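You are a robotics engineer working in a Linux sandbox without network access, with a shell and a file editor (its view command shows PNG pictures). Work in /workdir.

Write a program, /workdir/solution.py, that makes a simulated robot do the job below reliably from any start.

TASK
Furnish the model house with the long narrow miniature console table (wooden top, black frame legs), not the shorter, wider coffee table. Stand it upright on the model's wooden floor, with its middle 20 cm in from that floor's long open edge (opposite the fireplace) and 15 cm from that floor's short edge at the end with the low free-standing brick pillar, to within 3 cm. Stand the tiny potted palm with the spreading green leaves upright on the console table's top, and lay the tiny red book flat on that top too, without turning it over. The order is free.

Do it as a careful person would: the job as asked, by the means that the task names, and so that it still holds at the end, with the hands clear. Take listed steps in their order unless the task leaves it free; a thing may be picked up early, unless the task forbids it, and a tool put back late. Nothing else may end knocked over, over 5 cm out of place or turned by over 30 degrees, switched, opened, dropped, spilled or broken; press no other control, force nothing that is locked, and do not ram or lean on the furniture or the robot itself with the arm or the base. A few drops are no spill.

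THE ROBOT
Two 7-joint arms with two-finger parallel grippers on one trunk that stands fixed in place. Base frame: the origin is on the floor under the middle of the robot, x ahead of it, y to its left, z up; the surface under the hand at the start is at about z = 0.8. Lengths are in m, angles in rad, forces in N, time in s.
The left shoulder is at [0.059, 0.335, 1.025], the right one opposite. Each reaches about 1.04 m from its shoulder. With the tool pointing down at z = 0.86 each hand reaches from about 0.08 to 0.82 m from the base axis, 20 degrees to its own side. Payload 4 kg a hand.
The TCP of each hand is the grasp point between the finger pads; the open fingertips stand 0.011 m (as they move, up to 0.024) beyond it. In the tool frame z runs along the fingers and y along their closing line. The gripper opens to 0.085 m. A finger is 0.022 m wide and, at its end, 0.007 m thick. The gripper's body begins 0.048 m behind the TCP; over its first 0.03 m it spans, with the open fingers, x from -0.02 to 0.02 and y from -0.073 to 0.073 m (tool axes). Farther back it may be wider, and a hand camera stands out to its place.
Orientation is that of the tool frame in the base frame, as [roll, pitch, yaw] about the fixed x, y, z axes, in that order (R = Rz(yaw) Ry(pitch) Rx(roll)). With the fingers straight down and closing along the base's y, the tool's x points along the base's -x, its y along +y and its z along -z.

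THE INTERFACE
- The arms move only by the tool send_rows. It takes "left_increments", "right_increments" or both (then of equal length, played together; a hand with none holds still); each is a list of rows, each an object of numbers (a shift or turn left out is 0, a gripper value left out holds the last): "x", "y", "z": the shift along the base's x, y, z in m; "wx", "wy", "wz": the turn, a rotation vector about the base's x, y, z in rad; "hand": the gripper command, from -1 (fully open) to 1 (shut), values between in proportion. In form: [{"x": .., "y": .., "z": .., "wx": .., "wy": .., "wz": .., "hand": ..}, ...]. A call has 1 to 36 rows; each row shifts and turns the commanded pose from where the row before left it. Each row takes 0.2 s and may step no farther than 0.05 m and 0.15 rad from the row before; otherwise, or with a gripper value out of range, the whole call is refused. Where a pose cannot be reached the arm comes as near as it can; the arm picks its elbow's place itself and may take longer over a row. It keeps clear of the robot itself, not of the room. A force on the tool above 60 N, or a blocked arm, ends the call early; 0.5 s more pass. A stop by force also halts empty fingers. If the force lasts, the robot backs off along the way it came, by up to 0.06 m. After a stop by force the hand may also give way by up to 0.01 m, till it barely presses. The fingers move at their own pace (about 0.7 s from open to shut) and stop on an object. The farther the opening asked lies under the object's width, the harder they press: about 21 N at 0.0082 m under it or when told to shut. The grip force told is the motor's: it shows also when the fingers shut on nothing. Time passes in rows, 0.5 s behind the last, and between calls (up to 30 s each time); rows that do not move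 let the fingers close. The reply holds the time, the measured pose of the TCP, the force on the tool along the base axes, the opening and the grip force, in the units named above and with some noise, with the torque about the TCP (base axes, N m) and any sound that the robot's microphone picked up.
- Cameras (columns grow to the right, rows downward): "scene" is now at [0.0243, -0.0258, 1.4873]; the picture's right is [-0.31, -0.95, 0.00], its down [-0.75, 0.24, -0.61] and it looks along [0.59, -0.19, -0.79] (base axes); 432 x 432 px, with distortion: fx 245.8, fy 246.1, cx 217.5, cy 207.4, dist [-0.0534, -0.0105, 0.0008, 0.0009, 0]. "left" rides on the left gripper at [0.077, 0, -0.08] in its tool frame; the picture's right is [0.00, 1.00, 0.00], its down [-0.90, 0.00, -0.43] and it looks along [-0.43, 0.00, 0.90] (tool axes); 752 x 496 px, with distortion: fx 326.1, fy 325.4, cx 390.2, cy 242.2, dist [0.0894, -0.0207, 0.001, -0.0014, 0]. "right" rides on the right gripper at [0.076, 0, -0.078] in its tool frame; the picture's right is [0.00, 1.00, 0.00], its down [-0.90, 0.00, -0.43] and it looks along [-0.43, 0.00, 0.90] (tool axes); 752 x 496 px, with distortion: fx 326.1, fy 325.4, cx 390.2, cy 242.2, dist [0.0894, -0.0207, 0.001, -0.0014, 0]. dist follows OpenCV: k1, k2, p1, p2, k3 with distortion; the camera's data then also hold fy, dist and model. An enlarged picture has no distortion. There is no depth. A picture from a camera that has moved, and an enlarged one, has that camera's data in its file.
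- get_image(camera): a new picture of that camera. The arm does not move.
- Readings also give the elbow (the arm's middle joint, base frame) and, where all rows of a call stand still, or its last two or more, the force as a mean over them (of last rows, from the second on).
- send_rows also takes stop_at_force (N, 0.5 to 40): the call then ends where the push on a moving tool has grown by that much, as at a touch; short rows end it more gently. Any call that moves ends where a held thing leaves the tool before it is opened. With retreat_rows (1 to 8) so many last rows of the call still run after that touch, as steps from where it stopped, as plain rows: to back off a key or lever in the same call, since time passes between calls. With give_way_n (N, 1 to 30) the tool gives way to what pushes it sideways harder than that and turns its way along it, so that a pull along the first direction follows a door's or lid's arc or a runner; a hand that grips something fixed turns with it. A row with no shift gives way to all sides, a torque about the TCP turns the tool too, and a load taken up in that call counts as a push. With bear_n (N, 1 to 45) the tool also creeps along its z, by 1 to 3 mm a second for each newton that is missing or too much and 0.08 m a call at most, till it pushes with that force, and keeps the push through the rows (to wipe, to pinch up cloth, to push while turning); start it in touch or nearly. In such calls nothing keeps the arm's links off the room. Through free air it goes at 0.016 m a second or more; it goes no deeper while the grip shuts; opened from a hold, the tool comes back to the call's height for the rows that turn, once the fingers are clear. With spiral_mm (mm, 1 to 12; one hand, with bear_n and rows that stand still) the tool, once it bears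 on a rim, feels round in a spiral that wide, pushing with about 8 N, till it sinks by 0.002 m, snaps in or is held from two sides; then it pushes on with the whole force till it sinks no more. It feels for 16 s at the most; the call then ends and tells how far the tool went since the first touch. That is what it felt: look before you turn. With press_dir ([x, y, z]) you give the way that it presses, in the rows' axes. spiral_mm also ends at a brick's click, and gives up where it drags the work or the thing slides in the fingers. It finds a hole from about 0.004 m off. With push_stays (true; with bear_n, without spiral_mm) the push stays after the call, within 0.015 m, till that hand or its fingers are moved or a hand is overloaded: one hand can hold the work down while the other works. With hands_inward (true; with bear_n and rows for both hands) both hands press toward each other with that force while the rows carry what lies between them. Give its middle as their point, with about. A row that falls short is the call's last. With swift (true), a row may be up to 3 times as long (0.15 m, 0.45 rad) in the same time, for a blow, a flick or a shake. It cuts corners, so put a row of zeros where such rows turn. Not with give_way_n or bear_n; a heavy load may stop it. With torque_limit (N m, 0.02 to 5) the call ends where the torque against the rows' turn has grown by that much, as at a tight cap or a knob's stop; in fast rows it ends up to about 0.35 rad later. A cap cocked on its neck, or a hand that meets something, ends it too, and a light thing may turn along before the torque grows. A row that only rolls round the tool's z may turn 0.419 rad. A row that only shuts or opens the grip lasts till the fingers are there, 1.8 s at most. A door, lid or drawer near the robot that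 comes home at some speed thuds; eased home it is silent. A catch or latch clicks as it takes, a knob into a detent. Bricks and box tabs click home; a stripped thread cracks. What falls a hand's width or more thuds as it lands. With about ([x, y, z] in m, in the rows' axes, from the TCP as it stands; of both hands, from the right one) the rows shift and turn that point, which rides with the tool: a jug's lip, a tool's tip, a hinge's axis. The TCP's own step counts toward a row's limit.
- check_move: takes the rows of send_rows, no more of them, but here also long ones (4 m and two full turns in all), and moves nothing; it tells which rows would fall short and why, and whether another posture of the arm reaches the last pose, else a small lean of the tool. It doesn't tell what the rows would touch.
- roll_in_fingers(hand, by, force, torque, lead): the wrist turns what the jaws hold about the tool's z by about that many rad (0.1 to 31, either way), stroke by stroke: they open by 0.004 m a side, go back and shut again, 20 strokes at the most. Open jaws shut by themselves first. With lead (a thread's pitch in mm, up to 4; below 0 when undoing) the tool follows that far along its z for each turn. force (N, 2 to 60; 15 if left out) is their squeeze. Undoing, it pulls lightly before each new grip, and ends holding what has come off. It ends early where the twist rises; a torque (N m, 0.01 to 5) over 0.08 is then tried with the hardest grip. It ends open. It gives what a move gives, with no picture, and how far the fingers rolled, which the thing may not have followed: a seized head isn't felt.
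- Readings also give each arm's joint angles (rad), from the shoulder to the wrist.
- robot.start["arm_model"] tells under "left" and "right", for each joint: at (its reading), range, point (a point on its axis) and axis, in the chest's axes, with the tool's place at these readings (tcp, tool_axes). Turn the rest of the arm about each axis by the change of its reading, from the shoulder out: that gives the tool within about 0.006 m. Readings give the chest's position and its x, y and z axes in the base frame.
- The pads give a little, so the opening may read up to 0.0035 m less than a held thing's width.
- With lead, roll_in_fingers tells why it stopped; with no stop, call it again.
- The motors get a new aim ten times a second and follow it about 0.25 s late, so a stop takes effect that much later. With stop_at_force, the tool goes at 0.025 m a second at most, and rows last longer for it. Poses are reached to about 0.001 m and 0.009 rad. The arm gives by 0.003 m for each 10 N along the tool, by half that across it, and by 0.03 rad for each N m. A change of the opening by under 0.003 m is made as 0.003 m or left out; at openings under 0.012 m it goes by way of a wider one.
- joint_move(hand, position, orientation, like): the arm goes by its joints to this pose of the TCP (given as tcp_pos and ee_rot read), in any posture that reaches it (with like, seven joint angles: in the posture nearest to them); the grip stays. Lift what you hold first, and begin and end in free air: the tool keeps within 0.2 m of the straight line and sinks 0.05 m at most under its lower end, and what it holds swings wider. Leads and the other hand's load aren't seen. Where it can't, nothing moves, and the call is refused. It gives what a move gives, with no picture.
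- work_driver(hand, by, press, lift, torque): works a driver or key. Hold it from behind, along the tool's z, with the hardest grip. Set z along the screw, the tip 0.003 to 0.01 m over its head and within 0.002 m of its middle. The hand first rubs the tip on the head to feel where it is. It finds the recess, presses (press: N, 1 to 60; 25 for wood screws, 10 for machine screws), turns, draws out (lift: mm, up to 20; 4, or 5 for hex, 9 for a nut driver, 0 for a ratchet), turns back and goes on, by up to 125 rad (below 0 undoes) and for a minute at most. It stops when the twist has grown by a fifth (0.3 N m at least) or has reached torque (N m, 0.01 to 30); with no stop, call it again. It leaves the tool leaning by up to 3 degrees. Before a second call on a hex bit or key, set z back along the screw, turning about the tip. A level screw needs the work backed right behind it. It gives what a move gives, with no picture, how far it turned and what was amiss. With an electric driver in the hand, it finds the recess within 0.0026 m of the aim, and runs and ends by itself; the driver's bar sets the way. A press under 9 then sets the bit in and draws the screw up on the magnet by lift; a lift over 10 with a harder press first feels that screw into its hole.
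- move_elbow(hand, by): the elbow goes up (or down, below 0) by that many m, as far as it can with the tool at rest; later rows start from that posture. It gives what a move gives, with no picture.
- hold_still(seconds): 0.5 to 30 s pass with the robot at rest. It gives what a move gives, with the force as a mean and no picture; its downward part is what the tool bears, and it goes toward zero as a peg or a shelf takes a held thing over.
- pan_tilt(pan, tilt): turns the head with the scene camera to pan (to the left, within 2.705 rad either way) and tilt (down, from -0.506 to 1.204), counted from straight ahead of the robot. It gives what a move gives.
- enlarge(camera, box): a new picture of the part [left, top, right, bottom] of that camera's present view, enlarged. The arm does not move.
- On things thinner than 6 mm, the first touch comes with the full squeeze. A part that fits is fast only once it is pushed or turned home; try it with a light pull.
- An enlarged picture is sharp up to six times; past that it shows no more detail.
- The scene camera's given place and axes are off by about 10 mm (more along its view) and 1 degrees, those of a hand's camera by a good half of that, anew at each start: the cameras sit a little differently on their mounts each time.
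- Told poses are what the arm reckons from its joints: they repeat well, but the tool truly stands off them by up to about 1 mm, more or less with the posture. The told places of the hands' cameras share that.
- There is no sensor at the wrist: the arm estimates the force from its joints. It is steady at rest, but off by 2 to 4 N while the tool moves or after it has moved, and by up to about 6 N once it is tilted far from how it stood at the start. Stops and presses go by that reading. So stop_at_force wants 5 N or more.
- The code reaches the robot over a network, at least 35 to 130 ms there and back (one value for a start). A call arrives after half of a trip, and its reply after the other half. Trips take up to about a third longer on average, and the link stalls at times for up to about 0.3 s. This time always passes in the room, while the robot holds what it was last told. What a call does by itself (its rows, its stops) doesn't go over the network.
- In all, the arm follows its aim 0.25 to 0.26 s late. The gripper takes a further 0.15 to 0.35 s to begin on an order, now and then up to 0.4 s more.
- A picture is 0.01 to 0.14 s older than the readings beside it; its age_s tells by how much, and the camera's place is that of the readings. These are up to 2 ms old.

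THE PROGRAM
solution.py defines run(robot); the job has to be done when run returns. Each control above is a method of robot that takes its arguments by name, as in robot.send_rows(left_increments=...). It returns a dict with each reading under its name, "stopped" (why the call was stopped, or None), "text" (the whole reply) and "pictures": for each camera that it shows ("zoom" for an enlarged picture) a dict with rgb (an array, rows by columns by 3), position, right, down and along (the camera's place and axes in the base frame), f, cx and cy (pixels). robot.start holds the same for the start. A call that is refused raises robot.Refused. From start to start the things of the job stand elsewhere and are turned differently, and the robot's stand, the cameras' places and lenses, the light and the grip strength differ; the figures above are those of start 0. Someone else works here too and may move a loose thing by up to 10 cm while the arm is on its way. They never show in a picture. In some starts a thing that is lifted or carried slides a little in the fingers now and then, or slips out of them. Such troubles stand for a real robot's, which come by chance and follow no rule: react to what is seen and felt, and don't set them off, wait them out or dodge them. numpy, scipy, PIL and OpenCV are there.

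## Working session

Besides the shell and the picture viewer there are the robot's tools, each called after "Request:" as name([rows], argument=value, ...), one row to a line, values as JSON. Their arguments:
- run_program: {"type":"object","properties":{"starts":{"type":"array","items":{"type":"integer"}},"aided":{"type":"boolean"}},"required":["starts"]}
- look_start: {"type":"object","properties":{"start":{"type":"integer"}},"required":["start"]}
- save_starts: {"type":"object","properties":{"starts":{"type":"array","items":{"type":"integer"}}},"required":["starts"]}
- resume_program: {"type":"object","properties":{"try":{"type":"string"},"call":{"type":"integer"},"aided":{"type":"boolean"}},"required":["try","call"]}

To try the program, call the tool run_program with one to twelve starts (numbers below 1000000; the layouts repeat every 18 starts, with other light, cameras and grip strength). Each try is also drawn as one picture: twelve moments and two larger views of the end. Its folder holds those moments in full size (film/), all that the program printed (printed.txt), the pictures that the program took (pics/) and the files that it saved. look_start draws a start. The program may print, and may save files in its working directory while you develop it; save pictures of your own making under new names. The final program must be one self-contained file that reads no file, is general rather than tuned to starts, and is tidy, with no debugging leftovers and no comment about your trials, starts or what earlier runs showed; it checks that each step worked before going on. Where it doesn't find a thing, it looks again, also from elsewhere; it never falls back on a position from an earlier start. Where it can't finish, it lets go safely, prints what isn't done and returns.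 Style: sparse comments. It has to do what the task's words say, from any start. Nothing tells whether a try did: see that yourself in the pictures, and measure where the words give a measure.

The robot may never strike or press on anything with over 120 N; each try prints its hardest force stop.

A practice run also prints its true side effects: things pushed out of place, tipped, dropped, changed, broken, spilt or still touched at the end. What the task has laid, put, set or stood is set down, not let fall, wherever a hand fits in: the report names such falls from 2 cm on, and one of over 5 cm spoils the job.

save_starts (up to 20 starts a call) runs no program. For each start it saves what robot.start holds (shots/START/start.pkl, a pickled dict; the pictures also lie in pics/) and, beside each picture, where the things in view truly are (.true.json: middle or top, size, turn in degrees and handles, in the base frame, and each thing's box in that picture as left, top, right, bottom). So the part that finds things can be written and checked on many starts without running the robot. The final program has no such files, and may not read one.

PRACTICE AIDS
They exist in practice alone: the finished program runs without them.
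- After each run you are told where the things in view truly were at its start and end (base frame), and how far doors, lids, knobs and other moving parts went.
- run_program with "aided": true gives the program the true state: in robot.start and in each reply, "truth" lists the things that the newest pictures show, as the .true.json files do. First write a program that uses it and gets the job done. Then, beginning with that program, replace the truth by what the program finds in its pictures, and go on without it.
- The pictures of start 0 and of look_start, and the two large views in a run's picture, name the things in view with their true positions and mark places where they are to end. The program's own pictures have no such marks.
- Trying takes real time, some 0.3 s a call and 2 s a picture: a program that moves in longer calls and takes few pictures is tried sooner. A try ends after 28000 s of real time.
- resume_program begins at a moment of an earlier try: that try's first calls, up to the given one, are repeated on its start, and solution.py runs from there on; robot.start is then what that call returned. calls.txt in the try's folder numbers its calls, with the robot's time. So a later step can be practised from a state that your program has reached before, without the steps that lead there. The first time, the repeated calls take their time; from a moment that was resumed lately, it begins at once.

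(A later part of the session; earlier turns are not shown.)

```bash
cd /workdir && wc -l src/*.py && cat src/a_head.py src/b_vision.py
```

```text
   85 src/a_head.py
  181 src/b_vision.py
  419 src/c_find.py
  261 src/d_plan.py
  107 src/e_arm.py
  283 src/f_job.py
   65 src/z_dev.py
 1401 total
"""Furnish the model house: console table on its floor, red book and potted palm on the table's top."""
import contextlib
import itertools
from dataclasses import dataclass, replace

import cv2
import numpy as np
from scipy import ndimage, optimize, sparse, spatial
from scipy.sparse import csgraph
from scipy.spatial.transform import Rotation

TABLE, BOOK, PALM = "console table", "red book", "potted palm"
SIZE = {TABLE: np.array([0.122, 0.023, 0.037]),
        BOOK: np.array([0.016, 0.012, 0.0035]),
        PALM: np.array([0.021, 0.017, 0.021])}
HEADROOM = {TABLE: 0.014, BOOK: 0.008, PALM: 0.008}
FALLEN_PALM_SIZE = np.array([0.023, 0.021, 0.013])
GREY, WOOD, DARK = "grey", "wood", "dark"
FLOOR_THICKNESS, LEAF_HEIGHT, BAR = 0.012, 0.0172, 0.002
BENCH_GUESS = 0.8
TRIES = 12

# Places in the house are told as distances from the floor's long open edge and from its short edge.
GOAL, CLEARING = np.array([0.20, 0.15]), np.array([0.18, 0.055])
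WAY_OUT, TOPPLE = 1.2, 0.48
# The brickwork on the fireplace's side, too plain and too tall for the stereo: both ranges and the height.
WALLS = [(0.268, 0.39, 0.008, 0.025, 0.055), (0.33, 0.39, 0.02, 0.09, 0.195), (0.365, 0.39, 0.09, 0.22, 0.055),
         (0.30, 0.39, 0.215, 0.45, 0.025), (0.322, 0.39, 0.225, 0.45, 0.125), (0.325, 0.39, 0.285, 0.40, 0.3)]

SHOULDER = np.array([0.059, 0.335, 1.025])
WRIST_TO_TCP, TCP_TO_TIPS, WRIST_REACH = 0.3095, 0.024, 0.727
FULL_OPENING = 0.085
CAMERA = np.array([0.077, 0, -0.08])
CAMERA_HEIGHT, TRAVEL_HEIGHT = 0.35, 0.25
UP = np.array([0, 0, 1.0])

# Camera x, y and the tool's heading and tilt.
SURVEY = [(0.53, 0.16, 1.4, 0.1), (0.60, 0.205, 1.4, 0.1), (0.53, 0.25, 1.4, 0.1), (0.60, 0.295, 1.4, 0.1),
          (0.53, 0.34, 1.4, 0.1), (0.62, 0.15, 0.0, 0.3), (0.60, 0.13, -1.4, 0.3), (0.53, 0.095, -1.4, 0.3),
          (0.60, 0.05, -1.4, 0.3), (0.64, -0.01, -1.4, 0.3), (0.60, -0.07, -1.4, 0.3), (0.53, 0.0, -1.4, 0.3),
          (0.52, -0.08, -1.4, 0.3), (0.45, -0.04, -1.4, 0.2), (0.38, -0.02, -1.4, 0.1), (0.44, 0.04, -1.4, 0.2),
          (0.37, 0.07, -1.4, 0.1), (0.45, 0.12, -1.4, 0.1), (0.40, 0.17, -1.4, 0.1)]


class Setback(Exception):
    """A step did not work out; the job goes on from a fresh look."""


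def yawed(angle):
    return Rotation.from_euler("z", angle).as_matrix()


def pitched(angle):
    return Rotation.from_euler("y", angle).as_matrix()


def tool_axes(angles):
    """Fingers down, camera toward the heading; a positive tilt leans the wrist away from the camera."""
    heading, tilt, roll = angles
    return Rotation.from_euler("ZYX", [heading, -tilt, roll]).as_matrix() * [1, -1, -1]


def wrap(angle, period=2 * np.pi):
    return (angle + period / 2) % period - period / 2


def azimuth(point):
    return np.arctan2(point[1] - SHOULDER[1], point[0] - SHOULDER[0])


def spare_reach(tcp, axes):
    return WRIST_REACH - np.linalg.norm(tcp - WRIST_TO_TCP * axes[:, 2] - SHOULDER, axis=-1)


def within_reach(tcp, angles):
    """The pose, drawn in toward the shoulder as far as need be."""
    while spare_reach(tcp, tool_axes(angles)) < 0.002:
        tcp = tcp - 0.002 * yawed(azimuth(tcp))[:, 0]
    return tcp, angles


def tool_angles(axes, point):
    """Inverse of tool_axes, with the heading inside the last joint's range at that point."""
    heading, pitch, roll = Rotation.from_matrix(axes * [1, -1, -1]).as_euler("ZYX")
    return np.array([azimuth(point) + wrap(heading - azimuth(point)), -pitch, roll])


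class View:
    """An enlarged hand-camera picture with its pinhole camera."""

    def __init__(self, picture, mount):
        self.rgb = np.ascontiguousarray(picture["rgb"])
        self.size = self.rgb.shape[1::-1]
        self.K = np.array([[picture["f"], 0, picture["cx"]], [0, picture["f"], picture["cy"]], [0, 0, 1.0]])
        axes = np.column_stack([picture[k] for k in ("right", "down", "along")])
        self.told = np.array(picture["position"], float), Rotation.from_matrix(axes).as_matrix()
        self.remount(mount)
        self.masks = {}

    def remount(self, mount):
        origin, axes = self.told
        self.origin = origin + axes @ mount[:3]
        self.axes = axes @ Rotation.from_rotvec(mount[3:]).as_matrix()

    def project(self, points):
        q = (np.asarray(points) - self.origin) @ self.axes @ self.K.T
        return q[..., :2] / np.maximum(q[..., 2:], 1e-4)

    def shows(self, points, margin=0):
        pixels = self.project(points)
        return ((pixels >= margin) & (pixels <= np.subtract(self.size, 1 + margin))).all(-1)

    def local_rays(self, pixels):
        rays = np.insert(np.asarray(pixels, float), 2, 1, axis=-1) @ np.linalg.inv(self.K).T
        return rays / np.linalg.norm(rays, axis=-1, keepdims=True)

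    def rays(self, pixels):
        return self.local_rays(pixels) @ self.axes.T

    def on_plane(self, pixels, z):
        rays = self.rays(pixels)
        return self.origin + rays * ((z - self.origin[2]) / rays[..., 2])[..., None]

    def homography(self, z):
        """Maps (x, y) on the level plane at z to pixels."""
        return self.K @ self.axes.T @ np.column_stack([[1, 0, 0], [0, 1, 0], [0, 0, z] - self.origin])

    def chroma(self):
        """Log ratios of red to green and of green to blue."""
        logs = np.log(cv2.GaussianBlur(self.rgb, (0, 0), 0.8).astype(np.float32) + 12)
        return logs[..., :2] - logs[..., 1:]

    def sort_colours(self, tint):
        """Marks crimson, leaf-green, blue-grey, brown and dark pixels, judged against the bench's tint."""
        red, yellow = np.moveaxis(self.chroma() - tint, -1, 0)
        light = cv2.GaussianBlur(self.rgb, (0, 0), 0.8).max(-1)
        self.masks = {BOOK: (red > 0.3) & (red - yellow > 0.48), PALM: (red < -0.17) & (yellow > 0.3),
                      GREY: (red + yellow < -0.13) & (red > -0.3), WOOD: red > 0.08,
                      DARK: ndimage.minimum_filter(light, 5) < 0.55 * np.median(light)}

    def sees(self, colour, points):
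        columns, rows = np.moveaxis(self.project(points).round().astype(int), -1, 0)
        return self.masks[colour][rows.clip(0, self.size[1] - 1), columns.clip(0, self.size[0] - 1)]


def meet(o1, d1, o2, d2):
    """Where pairs of rays come closest, and the signed gap between them."""
    normal = np.cross(d1, d2)
    squared = np.maximum((normal * normal).sum(-1), 1e-9)
    along = (np.cross(o2 - o1, d2) * normal).sum(-1) / squared
    return o1 + d1 * along[..., None], ((o2 - o1) * normal).sum(-1) / np.sqrt(squared)


def calibrate(views):
    """Finds how the camera really sits on the hand, from features seen in several views."""
    sift = cv2.SIFT_create(1200, contrastThreshold=0.015)
    features = []
    for view in views:
        keys, descriptors = sift.detectAndCompute(cv2.cvtColor(view.rgb, cv2.COLOR_RGB2GRAY), None)
        features.append((view.local_rays(np.array([k.pt for k in keys]) - 0.25), descriptors))
    pairs = np.array([(i, j, *features[i][0][a.queryIdx], *features[j][0][a.trainIdx])
                      for i, j in itertools.combinations(range(len(views)), 2)
                      for a, b in cv2.BFMatcher().knnMatch(features[i][1], features[j][1], k=2)
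                      if a.distance < 0.8 * b.distance])

    def triangulate(mount):
        for view in views:
            view.remount(mount)
        origins, axes = np.array([v.origin for v in views]), np.array([v.axes for v in views])
        i, j = pairs[:, :2].T.astype(int)
        return meet(origins[i], np.einsum("nab,nb->na", axes[i], pairs[:, 2:5]),
                    origins[j], np.einsum("nab,nb->na", axes[j], pairs[:, 5:]))

    mount, spread = np.zeros(6), np.repeat([0.005, 0.01], 3)
    points, gap = triangulate(mount)
    pairs = pairs[(abs(gap) < 0.025) & (abs(points[:, 2] - BENCH_GUESS - 0.07) < 0.13)]
    for scale in (0.003, 0.001, 0.0004):
        mount = optimize.least_squares(lambda m: np.r_[triangulate(m)[1] / scale, m / spread],
                                       mount, loss="cauchy", x_scale=spread).x
    points, gap = triangulate(mount)
    return mount, points[abs(gap) < 0.0006]


HALF = np.array([[0.5, 0, -0.25], [0, 0.5, -0.25], [0, 0, 1]])
SUM = np.ones((1, 3), np.float32)


def detail(view):
    """Local contrast in brightness and colour at half size, and the pixels that lie on edges."""
    small = cv2.resize(view.rgb[:view.size[1] // 2 * 2], None, fx=0.5, fy=0.5, interpolation=cv2.INTER_AREA)
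    logs = np.log(small.astype(np.float32) + 25)
    grey = logs.mean(-1, keepdims=True)
    logs = cv2.GaussianBlur(grey + 2.5 * (logs - grey), (0, 0), 0.6)
    dx, dy = (np.int16(cv2.Sobel(logs, -1, *order) * 125) for order in ((1, 0), (0, 1)))
    return logs - cv2.GaussianBlur(logs, (0, 0), 1.5), cv2.Canny(dx, dy, 20, 40, L2gradient=True) > 0


def sweep(view, others, details, bench):
    """Height of each edge pixel of the half-size view; NaN where the other views leave it in doubt."""
    far = view.origin[2] - bench + 0.008
    levels = view.origin[2] - 1 / np.linspace(1 / far, 1 / (far - 0.19), 130)
    own, edges = details[view]
    index = np.flatnonzero(edges)

    def window(image):
        return cv2.GaussianBlur(cv2.transform(image, SUM), (5, 5), 1.2).ravel()[index]

    energy = window(own * own) + 1e-4
    matches = np.empty((len(others), len(levels), len(index)), np.float32)
    for k, z in enumerate(levels):
        to_plane = np.linalg.inv(HALF @ view.homography(z))
        for j, other in enumerate(others):
            warped = cv2.warpPerspective(details[other][0], HALF @ other.homography(z) @ to_plane, edges.shape[::-1],
                                         flags=cv2.INTER_LINEAR | cv2.WARP_INVERSE_MAP)
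            matches[j, k] = 2 * window(own * warped) / (energy + window(warped * warped))
    scores = (matches.clip(0) ** 2).sum(0)
    best = scores.argmax(0).clip(1, len(levels) - 2)
    below, peak, above = (scores[best + d, np.arange(len(index))] for d in (-1, 0, 1))
    rival = np.where(abs(np.arange(len(levels))[:, None] - best) > 4, scores, 0).max(0)
    sure = (peak > 1.0) & (peak > rival + 0.2) & (peak >= np.maximum(below, above))
    shift = (above - below) / np.maximum(2 * (2 * peak - above - below), 1e-6)
    height = np.full(edges.shape, np.nan, np.float32)
    height.flat[index[sure]] = np.interp(best + shift, np.arange(len(levels)), levels)[sure]
    return height


class Scan:
    """Points on the edges that at least two views agree on, and those among them that are red or green."""

    def __init__(self, views, bench, tint):
        self.views, self.tint = views, tint
        details = {view: detail(view) for view in views}
        middles = {view: view.on_plane(np.divide(view.size, 2), bench) for view in views}
        heights, clouds, marks = {}, [], {BOOK: [], PALM: []}
        for view in views:
            others = sorted((v for v in views if v is not view), key=lambda v: np.linalg.norm(
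                np.r_[v.origin - view.origin, middles[v] - middles[view]]))
            heights[view] = height = sweep(view, others[:4], details, bench)
            rows, columns = np.nonzero(np.isfinite(height))
            clouds.append(view.on_plane(np.column_stack([columns, rows]) * 2 + 0.5, height[rows, columns]))
            view.sort_colours(tint)
            for name in marks:
                marks[name].append(ndimage.maximum_filter(view.masks[name], 4)[rows * 2 + 1, columns * 2 + 1])
        points = np.vstack(clouds)
        confirmed, seen_through = np.zeros((2, len(points)), int)
        for view, height in heights.items():
            shown = view.shows(points, 5)
            u, v = (view.project(points[shown]) / 2 - 0.25).round().astype(int).T
            below = points[shown, 2] - [height[v + dv, u + du] for dv in (-1, 0, 1) for du in (-1, 0, 1)]
            agrees = (abs(below) < 0.002).any(0)
            confirmed[shown] += agrees
            seen_through[shown] += ~agrees & (below > 0.008).any(0)
        keep = (confirmed >= 2) & (confirmed > seen_through)
        keep[keep] = spatial.cKDTree(points[keep]).query(points[keep], [9], distance_upper_bound=0.004)[0][:, 0] < 1
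        self.points = points[keep]
        self.coloured = {name: points[keep & np.concatenate(mark)] for name, mark in marks.items()}

    def showing(self, point, margin=15):
        return [view for view in self.views if view.shows(point, margin)] or self.views

    def share(self, colour, points):
        """For each point, the share of the views that see the colour there."""
        return np.mean([view.sees(colour, points) for view in self.showing(points.reshape(-1, 3).mean(0))], 0)

    def covers(self, points):
        return sum(view.shows(points, 12) for view in self.views) >= min(4, len(self.views))
```

```bash
cd /workdir && cat src/c_find.py
```

```text
@dataclass
class Thing:
    """A box, told by the middle of its underside; a fallen thing is one that has the wrong side up."""
    name: str
    foot: np.ndarray
    axes: np.ndarray
    size: np.ndarray
    fallen: bool = False
    points: np.ndarray = None

    @property
    def yaw(self):
        return np.arctan2(self.axes[1, 0], self.axes[0, 0])

    @property
    def place(self):
        """The point under its middle, at the level of its lowest corner."""
        return self.at([0, 0, self.size[2] / 2]) - abs(self.axes[2]) @ self.size / 2 * UP

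    @property
    def on_edge(self):
        return self.name == BOOK and self.size[2] > self.size[0]

    def at(self, local):
        return self.foot + np.asarray(local) @ self.axes.T

    def local(self, points):
        return (points - self.foot) @ self.axes

    def top(self, share):
        """A grid of points on that share of its upper face."""
        return self.at(np.stack([*share / 2 * np.mgrid[-1:1:25j, -1:1:17j], np.ones((25, 17))], -1) * self.size)

    def contains(self, points, margin):
        local = self.local(points)
        return (outline_distance(local, self.size) < margin) & (local[..., 2] < self.size[2] + margin)


def outline_distance(local, size):
    return (abs(local[..., :2]) - size[:2] / 2).max(-1)


class Grid:
    """Square cells over a patch of the bench; rows run along x and columns along y."""

    def __init__(self, points, cell, border=0.0):
        self.cell, self.low = cell, np.min(points, 0)[:2] - border
        self.shape = tuple(self.index(np.max(points, 0)[:2] + border) + 1)

    def index(self, points):
        return np.round((np.asarray(points)[..., :2] - self.low) / self.cell).astype(int)

    def place(self, index):
        return self.low + np.asarray(index) * self.cell

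    def cells(self):
        return self.place(np.stack(np.indices(self.shape), -1))

    def kernel_cells(self, radius, yaw):
        count = int(radius / self.cell)
        cells = np.stack(np.mgrid[-count:count + 1, -count:count + 1], -1) * self.cell
        return cells @ yawed(yaw)[:2, :2]

    def marks(self, points):
        marked = np.zeros(self.shape, np.uint8)
        marked[tuple(self.index(points).T)] = 1
        return cv2.dilate(marked, np.ones((3, 3)))

    def best_match(self, images, kernels_at, yaws):
        """Score, place and yaw at which the kernels fit the images best."""
        best = (-np.inf,)
        for yaw in yaws:
            scores = sum(cv2.filter2D(np.float32(image), -1, np.float32(kernel), borderType=cv2.BORDER_CONSTANT)
                         for image, kernel in zip(images, kernels_at(yaw)))
            if scores.max() > best[0]:
                best = scores.max(), self.place(np.unravel_index(scores.argmax(), scores.shape)), yaw
        return best


def clusters(points, gap=0.004, least=20):
    if len(points) < least:
        return []
    pairs = spatial.cKDTree(points).query_pairs(gap, output_type="ndarray")
    links = sparse.coo_matrix((np.ones(len(pairs)), pairs.T), shape=(len(points),) * 2)
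    labels = csgraph.connected_components(links, directed=False)[1]
    counts = np.bincount(labels)
    return [points[labels == k] for k in np.argsort(-counts) if counts[k] >= least]


def extent(values, trim=1):
    """Middle and size of the values' range, without the outermost few."""
    low, high = np.percentile(values, [trim, 100 - trim], axis=0)
    return (low + high) / 2, high - low


@dataclass
class Floor:
    """The model's floor; from the corner by the low pillar it lies toward -x and -y of its own axes."""
    corner: np.ndarray
    yaw: float

    def inset(self, points):
        return (self.corner - points) @ yawed(self.yaw)[:, :2]

    def spot(self, inset):
        return self.corner - np.asarray(inset) @ yawed(self.yaw)[:, :2].T

    def ground_at(self, points, margin=0.0):
        return self.corner[2] - FLOOR_THICKNESS * (self.inset(points) < -margin).any(-1)

    def walls(self):
        return np.vstack([self.spot(np.mgrid[a:b:0.006, c:d:0.006].reshape(2, -1).T) + height * UP
                          for a, b, c, d, height in WALLS])


def find_floor(scan, bench):
    top = bench + FLOOR_THICKNESS
    grid = Grid(scan.points, 0.002, 0.05)
    cells = np.insert(grid.cells(), 2, top, -1)
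    warmth = np.array([cv2.remap(view.chroma()[..., 1] - scan.tint[1], np.float32(view.project(cells)), None,
                                 cv2.INTER_NEAREST, borderValue=-9) for view in scan.views])
    second = np.sort(warmth, 0)[-2]
    wood = np.where(second > -5, np.clip((second - 0.22) / 0.1, -1, 1), 0)
    rise = scan.points[:, 2] - top
    images = wood, grid.marks(scan.points[abs(rise) < 0.003]), grid.marks(scan.points[abs(rise - 0.09) < 0.03])

    def corner(yaw):
        inset = -grid.kernel_cells(0.2, yaw)
        edge = np.where((inset < [0.19, 0.15]).all(-1), inset.min(-1), 1)
        band, line = np.sign(edge) * (abs(edge) < 0.015), abs(edge) < 0.0015
        pillar = (abs(inset - [0.065, 0.075]) < [0.04, 0.045]).all(-1)
        return band / abs(band).sum(), line / line.sum(), 2 * pillar / pillar.sum()

    yaw = grid.best_match(images, corner, np.radians(np.arange(-45, 46, 1.5)))[2]
    score, place, yaw = grid.best_match(images, corner, yaw + np.radians(np.arange(-1.5, 1.6, 0.25)))
    return Floor(np.r_[place, top], yaw) if score > 1.7 else None


def colour_slopes(views, points):
    """Colour gradients along both axes of a grid of points, as a mean over the views that show each point."""
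    total, count = 0, 1e-6
    for view in views:
        patch = cv2.remap(cv2.GaussianBlur(view.rgb, (0, 0), 1), np.float32(view.project(points)), None, cv2.INTER_LINEAR)
        logs = np.log(patch.astype(np.float32) + 25)
        shown = view.shows(points, 6)[..., None]
        total = total + shown * np.array(np.gradient(3 * logs - 2 * logs.mean(-1, keepdims=True), axis=(0, 1)))
        count = count + shown
    return total / count


def fit_top(views, table):
    """Moves the table to where the four sides of its top show best; tells how clear the faintest is."""
    cell, best = 0.0005, (-np.inf,)
    cells = np.stack(np.mgrid[-220:221, -80:81, 0:1], -1)[:, :, 0] * cell + table.size[2] * UP
    length, width = np.int32(np.round(table.size[:2] / cell))
    for turn in np.radians(np.arange(-3, 3.1, 0.75)):
        turned = replace(table, axes=table.axes @ yawed(turn))
        along, across = colour_slopes(views, turned.at(cells))
        ends = np.linalg.norm(cv2.blur(along, (width - 6, 3)), axis=-1)[:, width // 2:-width // 2]
        sides = np.linalg.norm(cv2.blur(across, (3, length - 20)), axis=-1)[length // 2:-length // 2]
        edges = np.array([ends[:-length], ends[length:], sides[:, :-width], sides[:, width:]])
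        scores = np.prod(edges.clip(0, 0.06) + 0.1 * edges, 0)
        if scores.max() > best[0]:
            i, j = np.unravel_index(scores.argmax(), scores.shape)
            foot = turned.at(cells[i + length // 2, j + width // 2] * [1, 1, 0])
            best = scores.max(), edges[:, i, j].min(), replace(turned, foot=foot)
    return best[1:]


def find_upright_table(scan, floor):
    """The long narrow outline of a wooden top, at its height over the bench or over the floor."""
    size, found = SIZE[TABLE], []

    def outline(yaw):
        distance = outline_distance(grid.kernel_cells(0.075, yaw), size)
        rim, around = abs(distance + 0.0005) < 0.001, abs(distance - 0.007) < 0.002
        return [rim / rim.sum() - 0.7 * around / around.sum()]

    for ground in floor.corner[2] - np.array([FLOOR_THICKNESS, 0]):
        level = rest = scan.points[abs(scan.points[:, 2] - ground - size[2]) < 0.003]
        for _ in range(3):
            if len(rest) < 100:
                break
            grid = Grid(rest, 0.002, 0.03)
            score, place, yaw = grid.best_match([grid.marks(rest)], outline, np.radians(np.arange(0, 180, 2)))
            if score < 0.25:
                break
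            guess = Thing(TABLE, np.r_[place, ground], yawed(yaw), size)
            rest = rest[~guess.contains(rest, 0.006)]
            guess.foot[2] = np.median(level[guess.contains(level, 0.004), 2]) - size[2]
            clarity, table = fit_top(scan.showing(guess.foot)[:6], guess)
            distance = outline_distance(table.local(level), size)
            inside, around = np.sum(distance < 0.002), np.sum(abs(distance - 0.008) < 0.004)
            wood = scan.share(WOOD, table.top(0.7)).mean()
            DEBUG.append((score, clarity, inside, around, wood, table))
            if clarity > 0.012 and inside > 100 + 3 * around and wood > 0.5:
                found.append((clarity, table))
    return max(found, key=lambda f: f[0])[1] if found else None


DEBUG = []


def table_wires():
    """Points along the rim of the top and along the bars of the frame, and which of them are on bars."""
    x, y, z = SIZE[TABLE] * [0.5, 0.5, 1] - [0.001, 0.0007, 0.0003]
    under, wires = z - 0.004, []
    for side in (-1, 1):
        leg = [[side * x, y, under], [side * x, y, 0.001], [side * x, -y, 0.001], [side * x, -y, under]]
        wires += [np.linspace(a, b, 8) for a, b in zip(leg, leg[1:])]
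        wires += [np.linspace([-x, side * y, under], [x, side * y, under], 13),
                  np.linspace([-x, side * y, z], [x, side * y, z], 25),
                  np.linspace([side * x, -y, z], [side * x, y, z], 6)]
    wires = np.vstack(wires)
    return wires, wires[:, 2] < z - 0.001


WIRES, ON_BAR = table_wires()


def wires_in_sight(view, table):
    """Which of the wire points the table's top does not hide."""
    eye = table.local(view.origin)
    share = (table.size[2] - 0.0015 - WIRES[:, 2]) / (eye[2] - WIRES[:, 2])
    beside = outline_distance(WIRES + share[:, None] * (eye - WIRES), table.size) > 0
    return (~ON_BAR | beside | (share < 0)) & view.shows(table.at(WIRES))


def table_guesses(points, bench):
    """Poses that lay a long edge of the top on a line of points, the best backed first."""
    low, cell = points.min(0) - 0.01, 0.002
    filled = np.zeros(np.int32((points.max(0) + 0.01 - low) / cell), bool)
    filled[tuple(np.int32((points - low) / cell).T)] = True
    filled = ndimage.maximum_filter(filled, 3)

    def backed(places):
        return filled[tuple(np.moveaxis(np.int32((places - low) / cell).clip(0, np.subtract(filled.shape, 1)), -1, 0))]

    ends = points[np.unique(np.round(points / 0.004), axis=0, return_index=True)[1]]
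    a, b = ends[spatial.cKDTree(ends).query_pairs(0.124, output_type="ndarray").T]
    lines = np.flatnonzero((np.linalg.norm(b - a, axis=1) > 0.112) & (abs(b - a)[:, 2] < 0.045))
    lines = lines[backed(np.linspace(a[lines], b[lines], 17)).mean(0) > 0.75] if len(lines) else lines
    if not len(lines):
        return []
    middles, runs = (a + b)[lines] / 2, (b - a)[lines]
    distinct = np.unique(np.round(np.hstack([middles / 0.003, runs / 0.01])), axis=0, return_index=True)[1]
    middles, (x, y, z) = middles[distinct], runs[distinct].T
    level = Rotation.from_euler("ZY", np.column_stack([np.arctan2(y, x), -np.arctan2(z, np.hypot(x, y))])).as_matrix()
    guesses = []
    for roll, side in itertools.product(np.radians(np.arange(0, 360, 10)), (-1, 1)):
        axes = level @ Rotation.from_euler("x", roll).as_matrix()
        feet = middles - axes @ [0, side * 0.011, 0.0355]
        wires = feet[:, None] + WIRES @ axes.transpose(0, 2, 1)
        scores = backed(wires).mean(1) * (wires[..., 2].min(1) > bench - 0.005)
        guesses += [(scores[k], Thing(TABLE, feet[k], axes[k], SIZE[TABLE])) for k in np.argsort(-scores)[:3]]
    return [table for _, table in sorted(guesses, key=lambda guess: -guess[0])[:60]]


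def fit_table(scan, tree, raised, table):
    """Draws the wires onto the scan's points, and scores the fit by points, colours and free outline."""
    views = [view for view in scan.views if view.shows(table.at(WIRES)).mean() > 0.8]
    if len(views) < 2:
        return 0, table
    for reach in np.linspace(0.005, 0.002, 15):
        sight = np.array([wires_in_sight(view, table) for view in views])
        seen = sight.mean(0) > 0.6
        distances, nearest = tree.query(table.at(WIRES))
        backed = seen & (distances < reach)
        if backed.sum() < 30:
            return 0, table
        wires, points = WIRES[backed], scan.points[nearest[backed]]
        axes = Rotation.align_vectors(points - points.mean(0), wires - wires.mean(0))[0].as_matrix()
        table = replace(table, foot=points.mean(0) - axes @ wires.mean(0), axes=axes, fallen=axes[2, 2] < 0.94)
    bars = sight[:, ON_BAR]
    pale_bars = np.mean(bars & ~np.array([view.sees(DARK, table.at(WIRES[ON_BAR])) for view in views])) * bars.mean()
    pale_top = np.mean([~view.sees(DARK, table.top(0.7)) & ~view.sees(WOOD, table.top(0.7)) for view in views])
    local = table.local(raised)
    outside = outline_distance(local[abs(local[:, 2] - 0.035) < 0.005], table.size)
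    clutter = np.sum(abs(outside - 0.008) < 0.004) / (1 + np.sum(abs(outside) < 0.003))
    return backed.sum() / seen.sum() - pale_bars - pale_top - clutter, table


def find_tipped_table(scan, floor):
    """The table in any pose, by its wire frame."""
    bench = floor.corner[2] - FLOOR_THICKNESS
    rise = scan.points[:, 2] - floor.ground_at(scan.points, 0.002)
    raised = scan.points[(rise > 0.003) & (rise < 0.075)]
    if len(raised) < 100:
        return None
    tree = spatial.cKDTree(scan.points)
    fits = [fit_table(scan, tree, raised, guess) for guess in table_guesses(raised, bench)]
    fits = [(score, table) for score, table in fits if score > 0.45 and -0.005 < table.place[2] - bench < 0.04]
    return max(fits, key=lambda fit: fit[0])[1] if fits else None


def book_in(view, top):
    """Middle and yaw of a red cover of the book's size close to the given point."""
    for contour in cv2.findContours(np.uint8(view.masks[BOOK]), cv2.RETR_EXTERNAL, cv2.CHAIN_APPROX_NONE)[0]:
        middle, sides, angle = cv2.minAreaRect(np.float32(view.on_plane(contour[:, 0], top[2])[:, :2] * 1000))
        middle, misfit = np.divide(middle, 1000), np.sort(sides)[::-1] / 1000 - SIZE[BOOK][:2]
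        if np.linalg.norm(middle - top[:2]) < 0.006 and (abs(misfit - 0.0005) < 0.0025).all():
            return np.r_[middle, np.radians(angle + 90 * (sides[1] > sides[0]))]
    return None


def title_shows(view, point):
    """Whether the red cover at that point has gaps in its red."""
    patches = ndimage.label(ndimage.binary_fill_holes(view.masks[BOOK]))[0]
    column, row = view.project(point).round().astype(int).clip(0, np.subtract(view.size, 1))
    return patches[row, column] > 0 and view.masks[BOOK][patches == patches[row, column]].mean() < 0.98


def find_flat_book(scan):
    """The red book on one of its covers; it counts as fallen if its title does not show."""
    for points in clusters(scan.coloured[BOOK]):
        middle, size = extent(points)
        if not 0.009 < size[:2].min() <= size[:2].max() < 0.024:
            continue
        top = np.r_[middle[:2], np.percentile(points[:, 2], 70)]
        fits = np.array([fit for fit in (book_in(view, top) for view in scan.showing(top)) if fit is not None])
        if len(fits) >= 2:
            yaw = fits[0, 2] + np.median(wrap(fits[:, 2] - fits[0, 2], np.pi))
            book = Thing(BOOK, np.r_[np.median(fits[:, :2], 0), top[2] - SIZE[BOOK][2]], yawed(yaw), SIZE[BOOK])
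            plain = [view.sees(BOOK, book.top(0.7)).mean() > 0.93 for view in scan.showing(top)]
            return replace(book, fallen=np.mean(plain) > 0.4)
    return None


def find_standing_book(scan, floor):
    """The book on an end or an edge, by the strip of pages or spine on top; x is square to its covers."""
    found = []
    for red, size in itertools.product(clusters(scan.coloured[BOOK], least=10), SIZE[BOOK][[[2, 1, 0], [2, 0, 1]]]):
        top = red[np.argsort(red[:, 2])[int(0.8 * len(red))]]
        if min(abs(top[2] - size[2] - floor.ground_at(top) - base) for base in (0, SIZE[TABLE][2])) > 0.003:
            continue
        grid = Grid([top], 0.0005, 0.022)

        def strip(yaw):
            distance = outline_distance(grid.kernel_cells(0.012, yaw), size)
            inside, around = distance < -0.0004, abs(distance - 0.0013) < 0.0006
            return [inside / inside.sum() - around / around.sum()]

        for colour in (GREY, BOOK):
            image = scan.share(colour, np.insert(grid.cells(), 2, top[2], -1))
            score, place, yaw = grid.best_match([image], strip, np.radians(np.arange(0, 180, 4)))
            if score > 0.7 and np.linalg.norm(place - top[:2]) < 0.011:
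                found.append((score, Thing(BOOK, np.r_[place, top[2] - size[2]], yawed(yaw), size, True)))
    return max(found, key=lambda f: f[0])[1] if found else None


def fallen_palm(scan, leaves, top):
    """The palm on its side, with x toward its crown, if its pot shows beside the leaves rather than under them."""
    crown = extent(leaves)[0][:2]
    grid = Grid([crown], 0.0005, 0.028)
    cells = grid.cells()
    grey = scan.share(GREY, np.insert(cells, 2, top - 0.007, -1))
    radius, distance = np.linalg.norm(grid.kernel_cells(0.008, 0), axis=-1), np.linalg.norm(cells - crown, axis=-1)
    disc, ring = radius < 0.0035, abs(radius - 0.007) < 0.001
    scores = ndimage.convolve(grey, disc / disc.sum() - 0.7 * ring / ring.sum()) * (abs(distance - 0.0115) < 0.0055)
    if scores.max() < 0.45 or grey[distance < 0.004].mean() > 0.1:
        return None
    pot = grid.place(np.unravel_index(scores.argmax(), scores.shape))
    pot = np.average(cells, (0, 1), (grey * (np.linalg.norm(cells - pot, axis=-1) < 0.0065))[..., None] * [1, 1])
    green = cells[(scan.share(PALM, np.insert(cells, 2, top - 0.005, -1)) > 0.4) & (distance < 0.016)]
    green = np.vstack([green, leaves[:, :2]])
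    axes = yawed(np.arctan2(*(crown - pot)[::-1]))[:2, :2]
    axes = yawed(np.arctan2(*(axes @ [0.0125, extent((green - pot) @ axes[:, 1])[0]])[::-1]))
    return Thing(PALM, np.r_[pot, top - FALLEN_PALM_SIZE[2]] + 0.0075 * axes[:, 0], axes, FALLEN_PALM_SIZE, True, leaves)


def find_palm(scan, floor):
    for leaves in clusters(scan.coloured[PALM], 0.005):
        middle, size = extent(leaves)
        if 0.011 < size[:2].max() < 0.027 and middle[2] < floor.corner[2] + 0.073:
            top = np.percentile(leaves[:, 2], 95)
            axes = yawed(max(np.arange(0, np.pi, 0.05), key=lambda a: extent(leaves @ yawed(a)[:, 0])[1]))
            foot = np.r_[(axes @ extent(leaves @ axes)[0])[:2], top - LEAF_HEIGHT]
            return fallen_palm(scan, leaves, top) or Thing(PALM, foot, axes, SIZE[PALM], False, leaves)
    return None


def table_offset(view, table, ahead, left):
    """How far the top lies to the left of where it was seen, judged by the half toward the camera."""
    length, width, height = table.size
    along, across = np.mgrid[0.01:length / 2 + 0.015:0.0005, -0.03:0.0301:0.0005]
    points = table.at(height * UP) + along[..., None] * ahead + across[..., None] * left
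    top = cv2.remap(np.log(cv2.GaussianBlur(view.rgb, (0, 0), 1).astype(np.float32) + 25),
                    np.float32(view.project(points)), None, cv2.INTER_LINEAR, borderMode=cv2.BORDER_REPLICATE)
    sides = np.linalg.norm(np.gradient(top[along[:, 0] < length / 2 - 0.005].mean(0), axis=0), axis=1)
    ends = np.linalg.norm(np.gradient(top[:, abs(across[0]) < 0.008].mean(1), axis=0), axis=1)
    sides, apart = ndimage.maximum_filter(sides, 3), round(width / 0.0005)
    pairs = np.minimum(sides[:-apart], sides[apart:])
    offset = across[0, pairs.argmax()] + width / 2
    end = ends[abs(along[:, 0] - length / 2) < 0.005].max()
    return offset if abs(offset) < 0.005 and min(pairs.max(), end) > 0.025 else None


def offset_in_close_up(view, thing, left):
    """How far the thing lies toward the hand's left of where it was seen; None if it is not there any more."""
    if thing.name == TABLE and thing.fallen:
        bars = thing.at(WIRES[ON_BAR & wires_in_sight(view, thing)])
        return 0.0 if len(bars) > 15 and view.sees(DARK, bars).mean() > 0.6 else None
    if thing.name == TABLE:
        return table_offset(view, thing, np.cross(left, thing.axes[:, 2]), left)
    if thing.on_edge:
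        return 0.0 if view.sees(BOOK, thing.at(np.linspace(0, thing.size[2], 20)[:, None] * UP)).mean() > 0.4 else None
    if thing.name == BOOK:
        fit = book_in(view, thing.at(thing.size[2] * UP))
        if fit is None or abs(wrap(fit[2] - thing.yaw, np.pi)) > 0.2:
            return None
        return (fit[:2] - thing.foot[:2]) @ left[:2]
    middle = thing.points.mean(0)
    leaves = view.on_plane(np.argwhere(view.masks[PALM])[:, ::-1], middle[2])
    leaves = leaves[np.linalg.norm(leaves - middle, axis=1) < 0.018]
    if len(leaves) < 200 or np.linalg.norm(leaves.mean(0) - middle) > 0.006:
        return None
    return extent(leaves @ left, 0.3)[0] - extent(thing.points @ left)[0]
```

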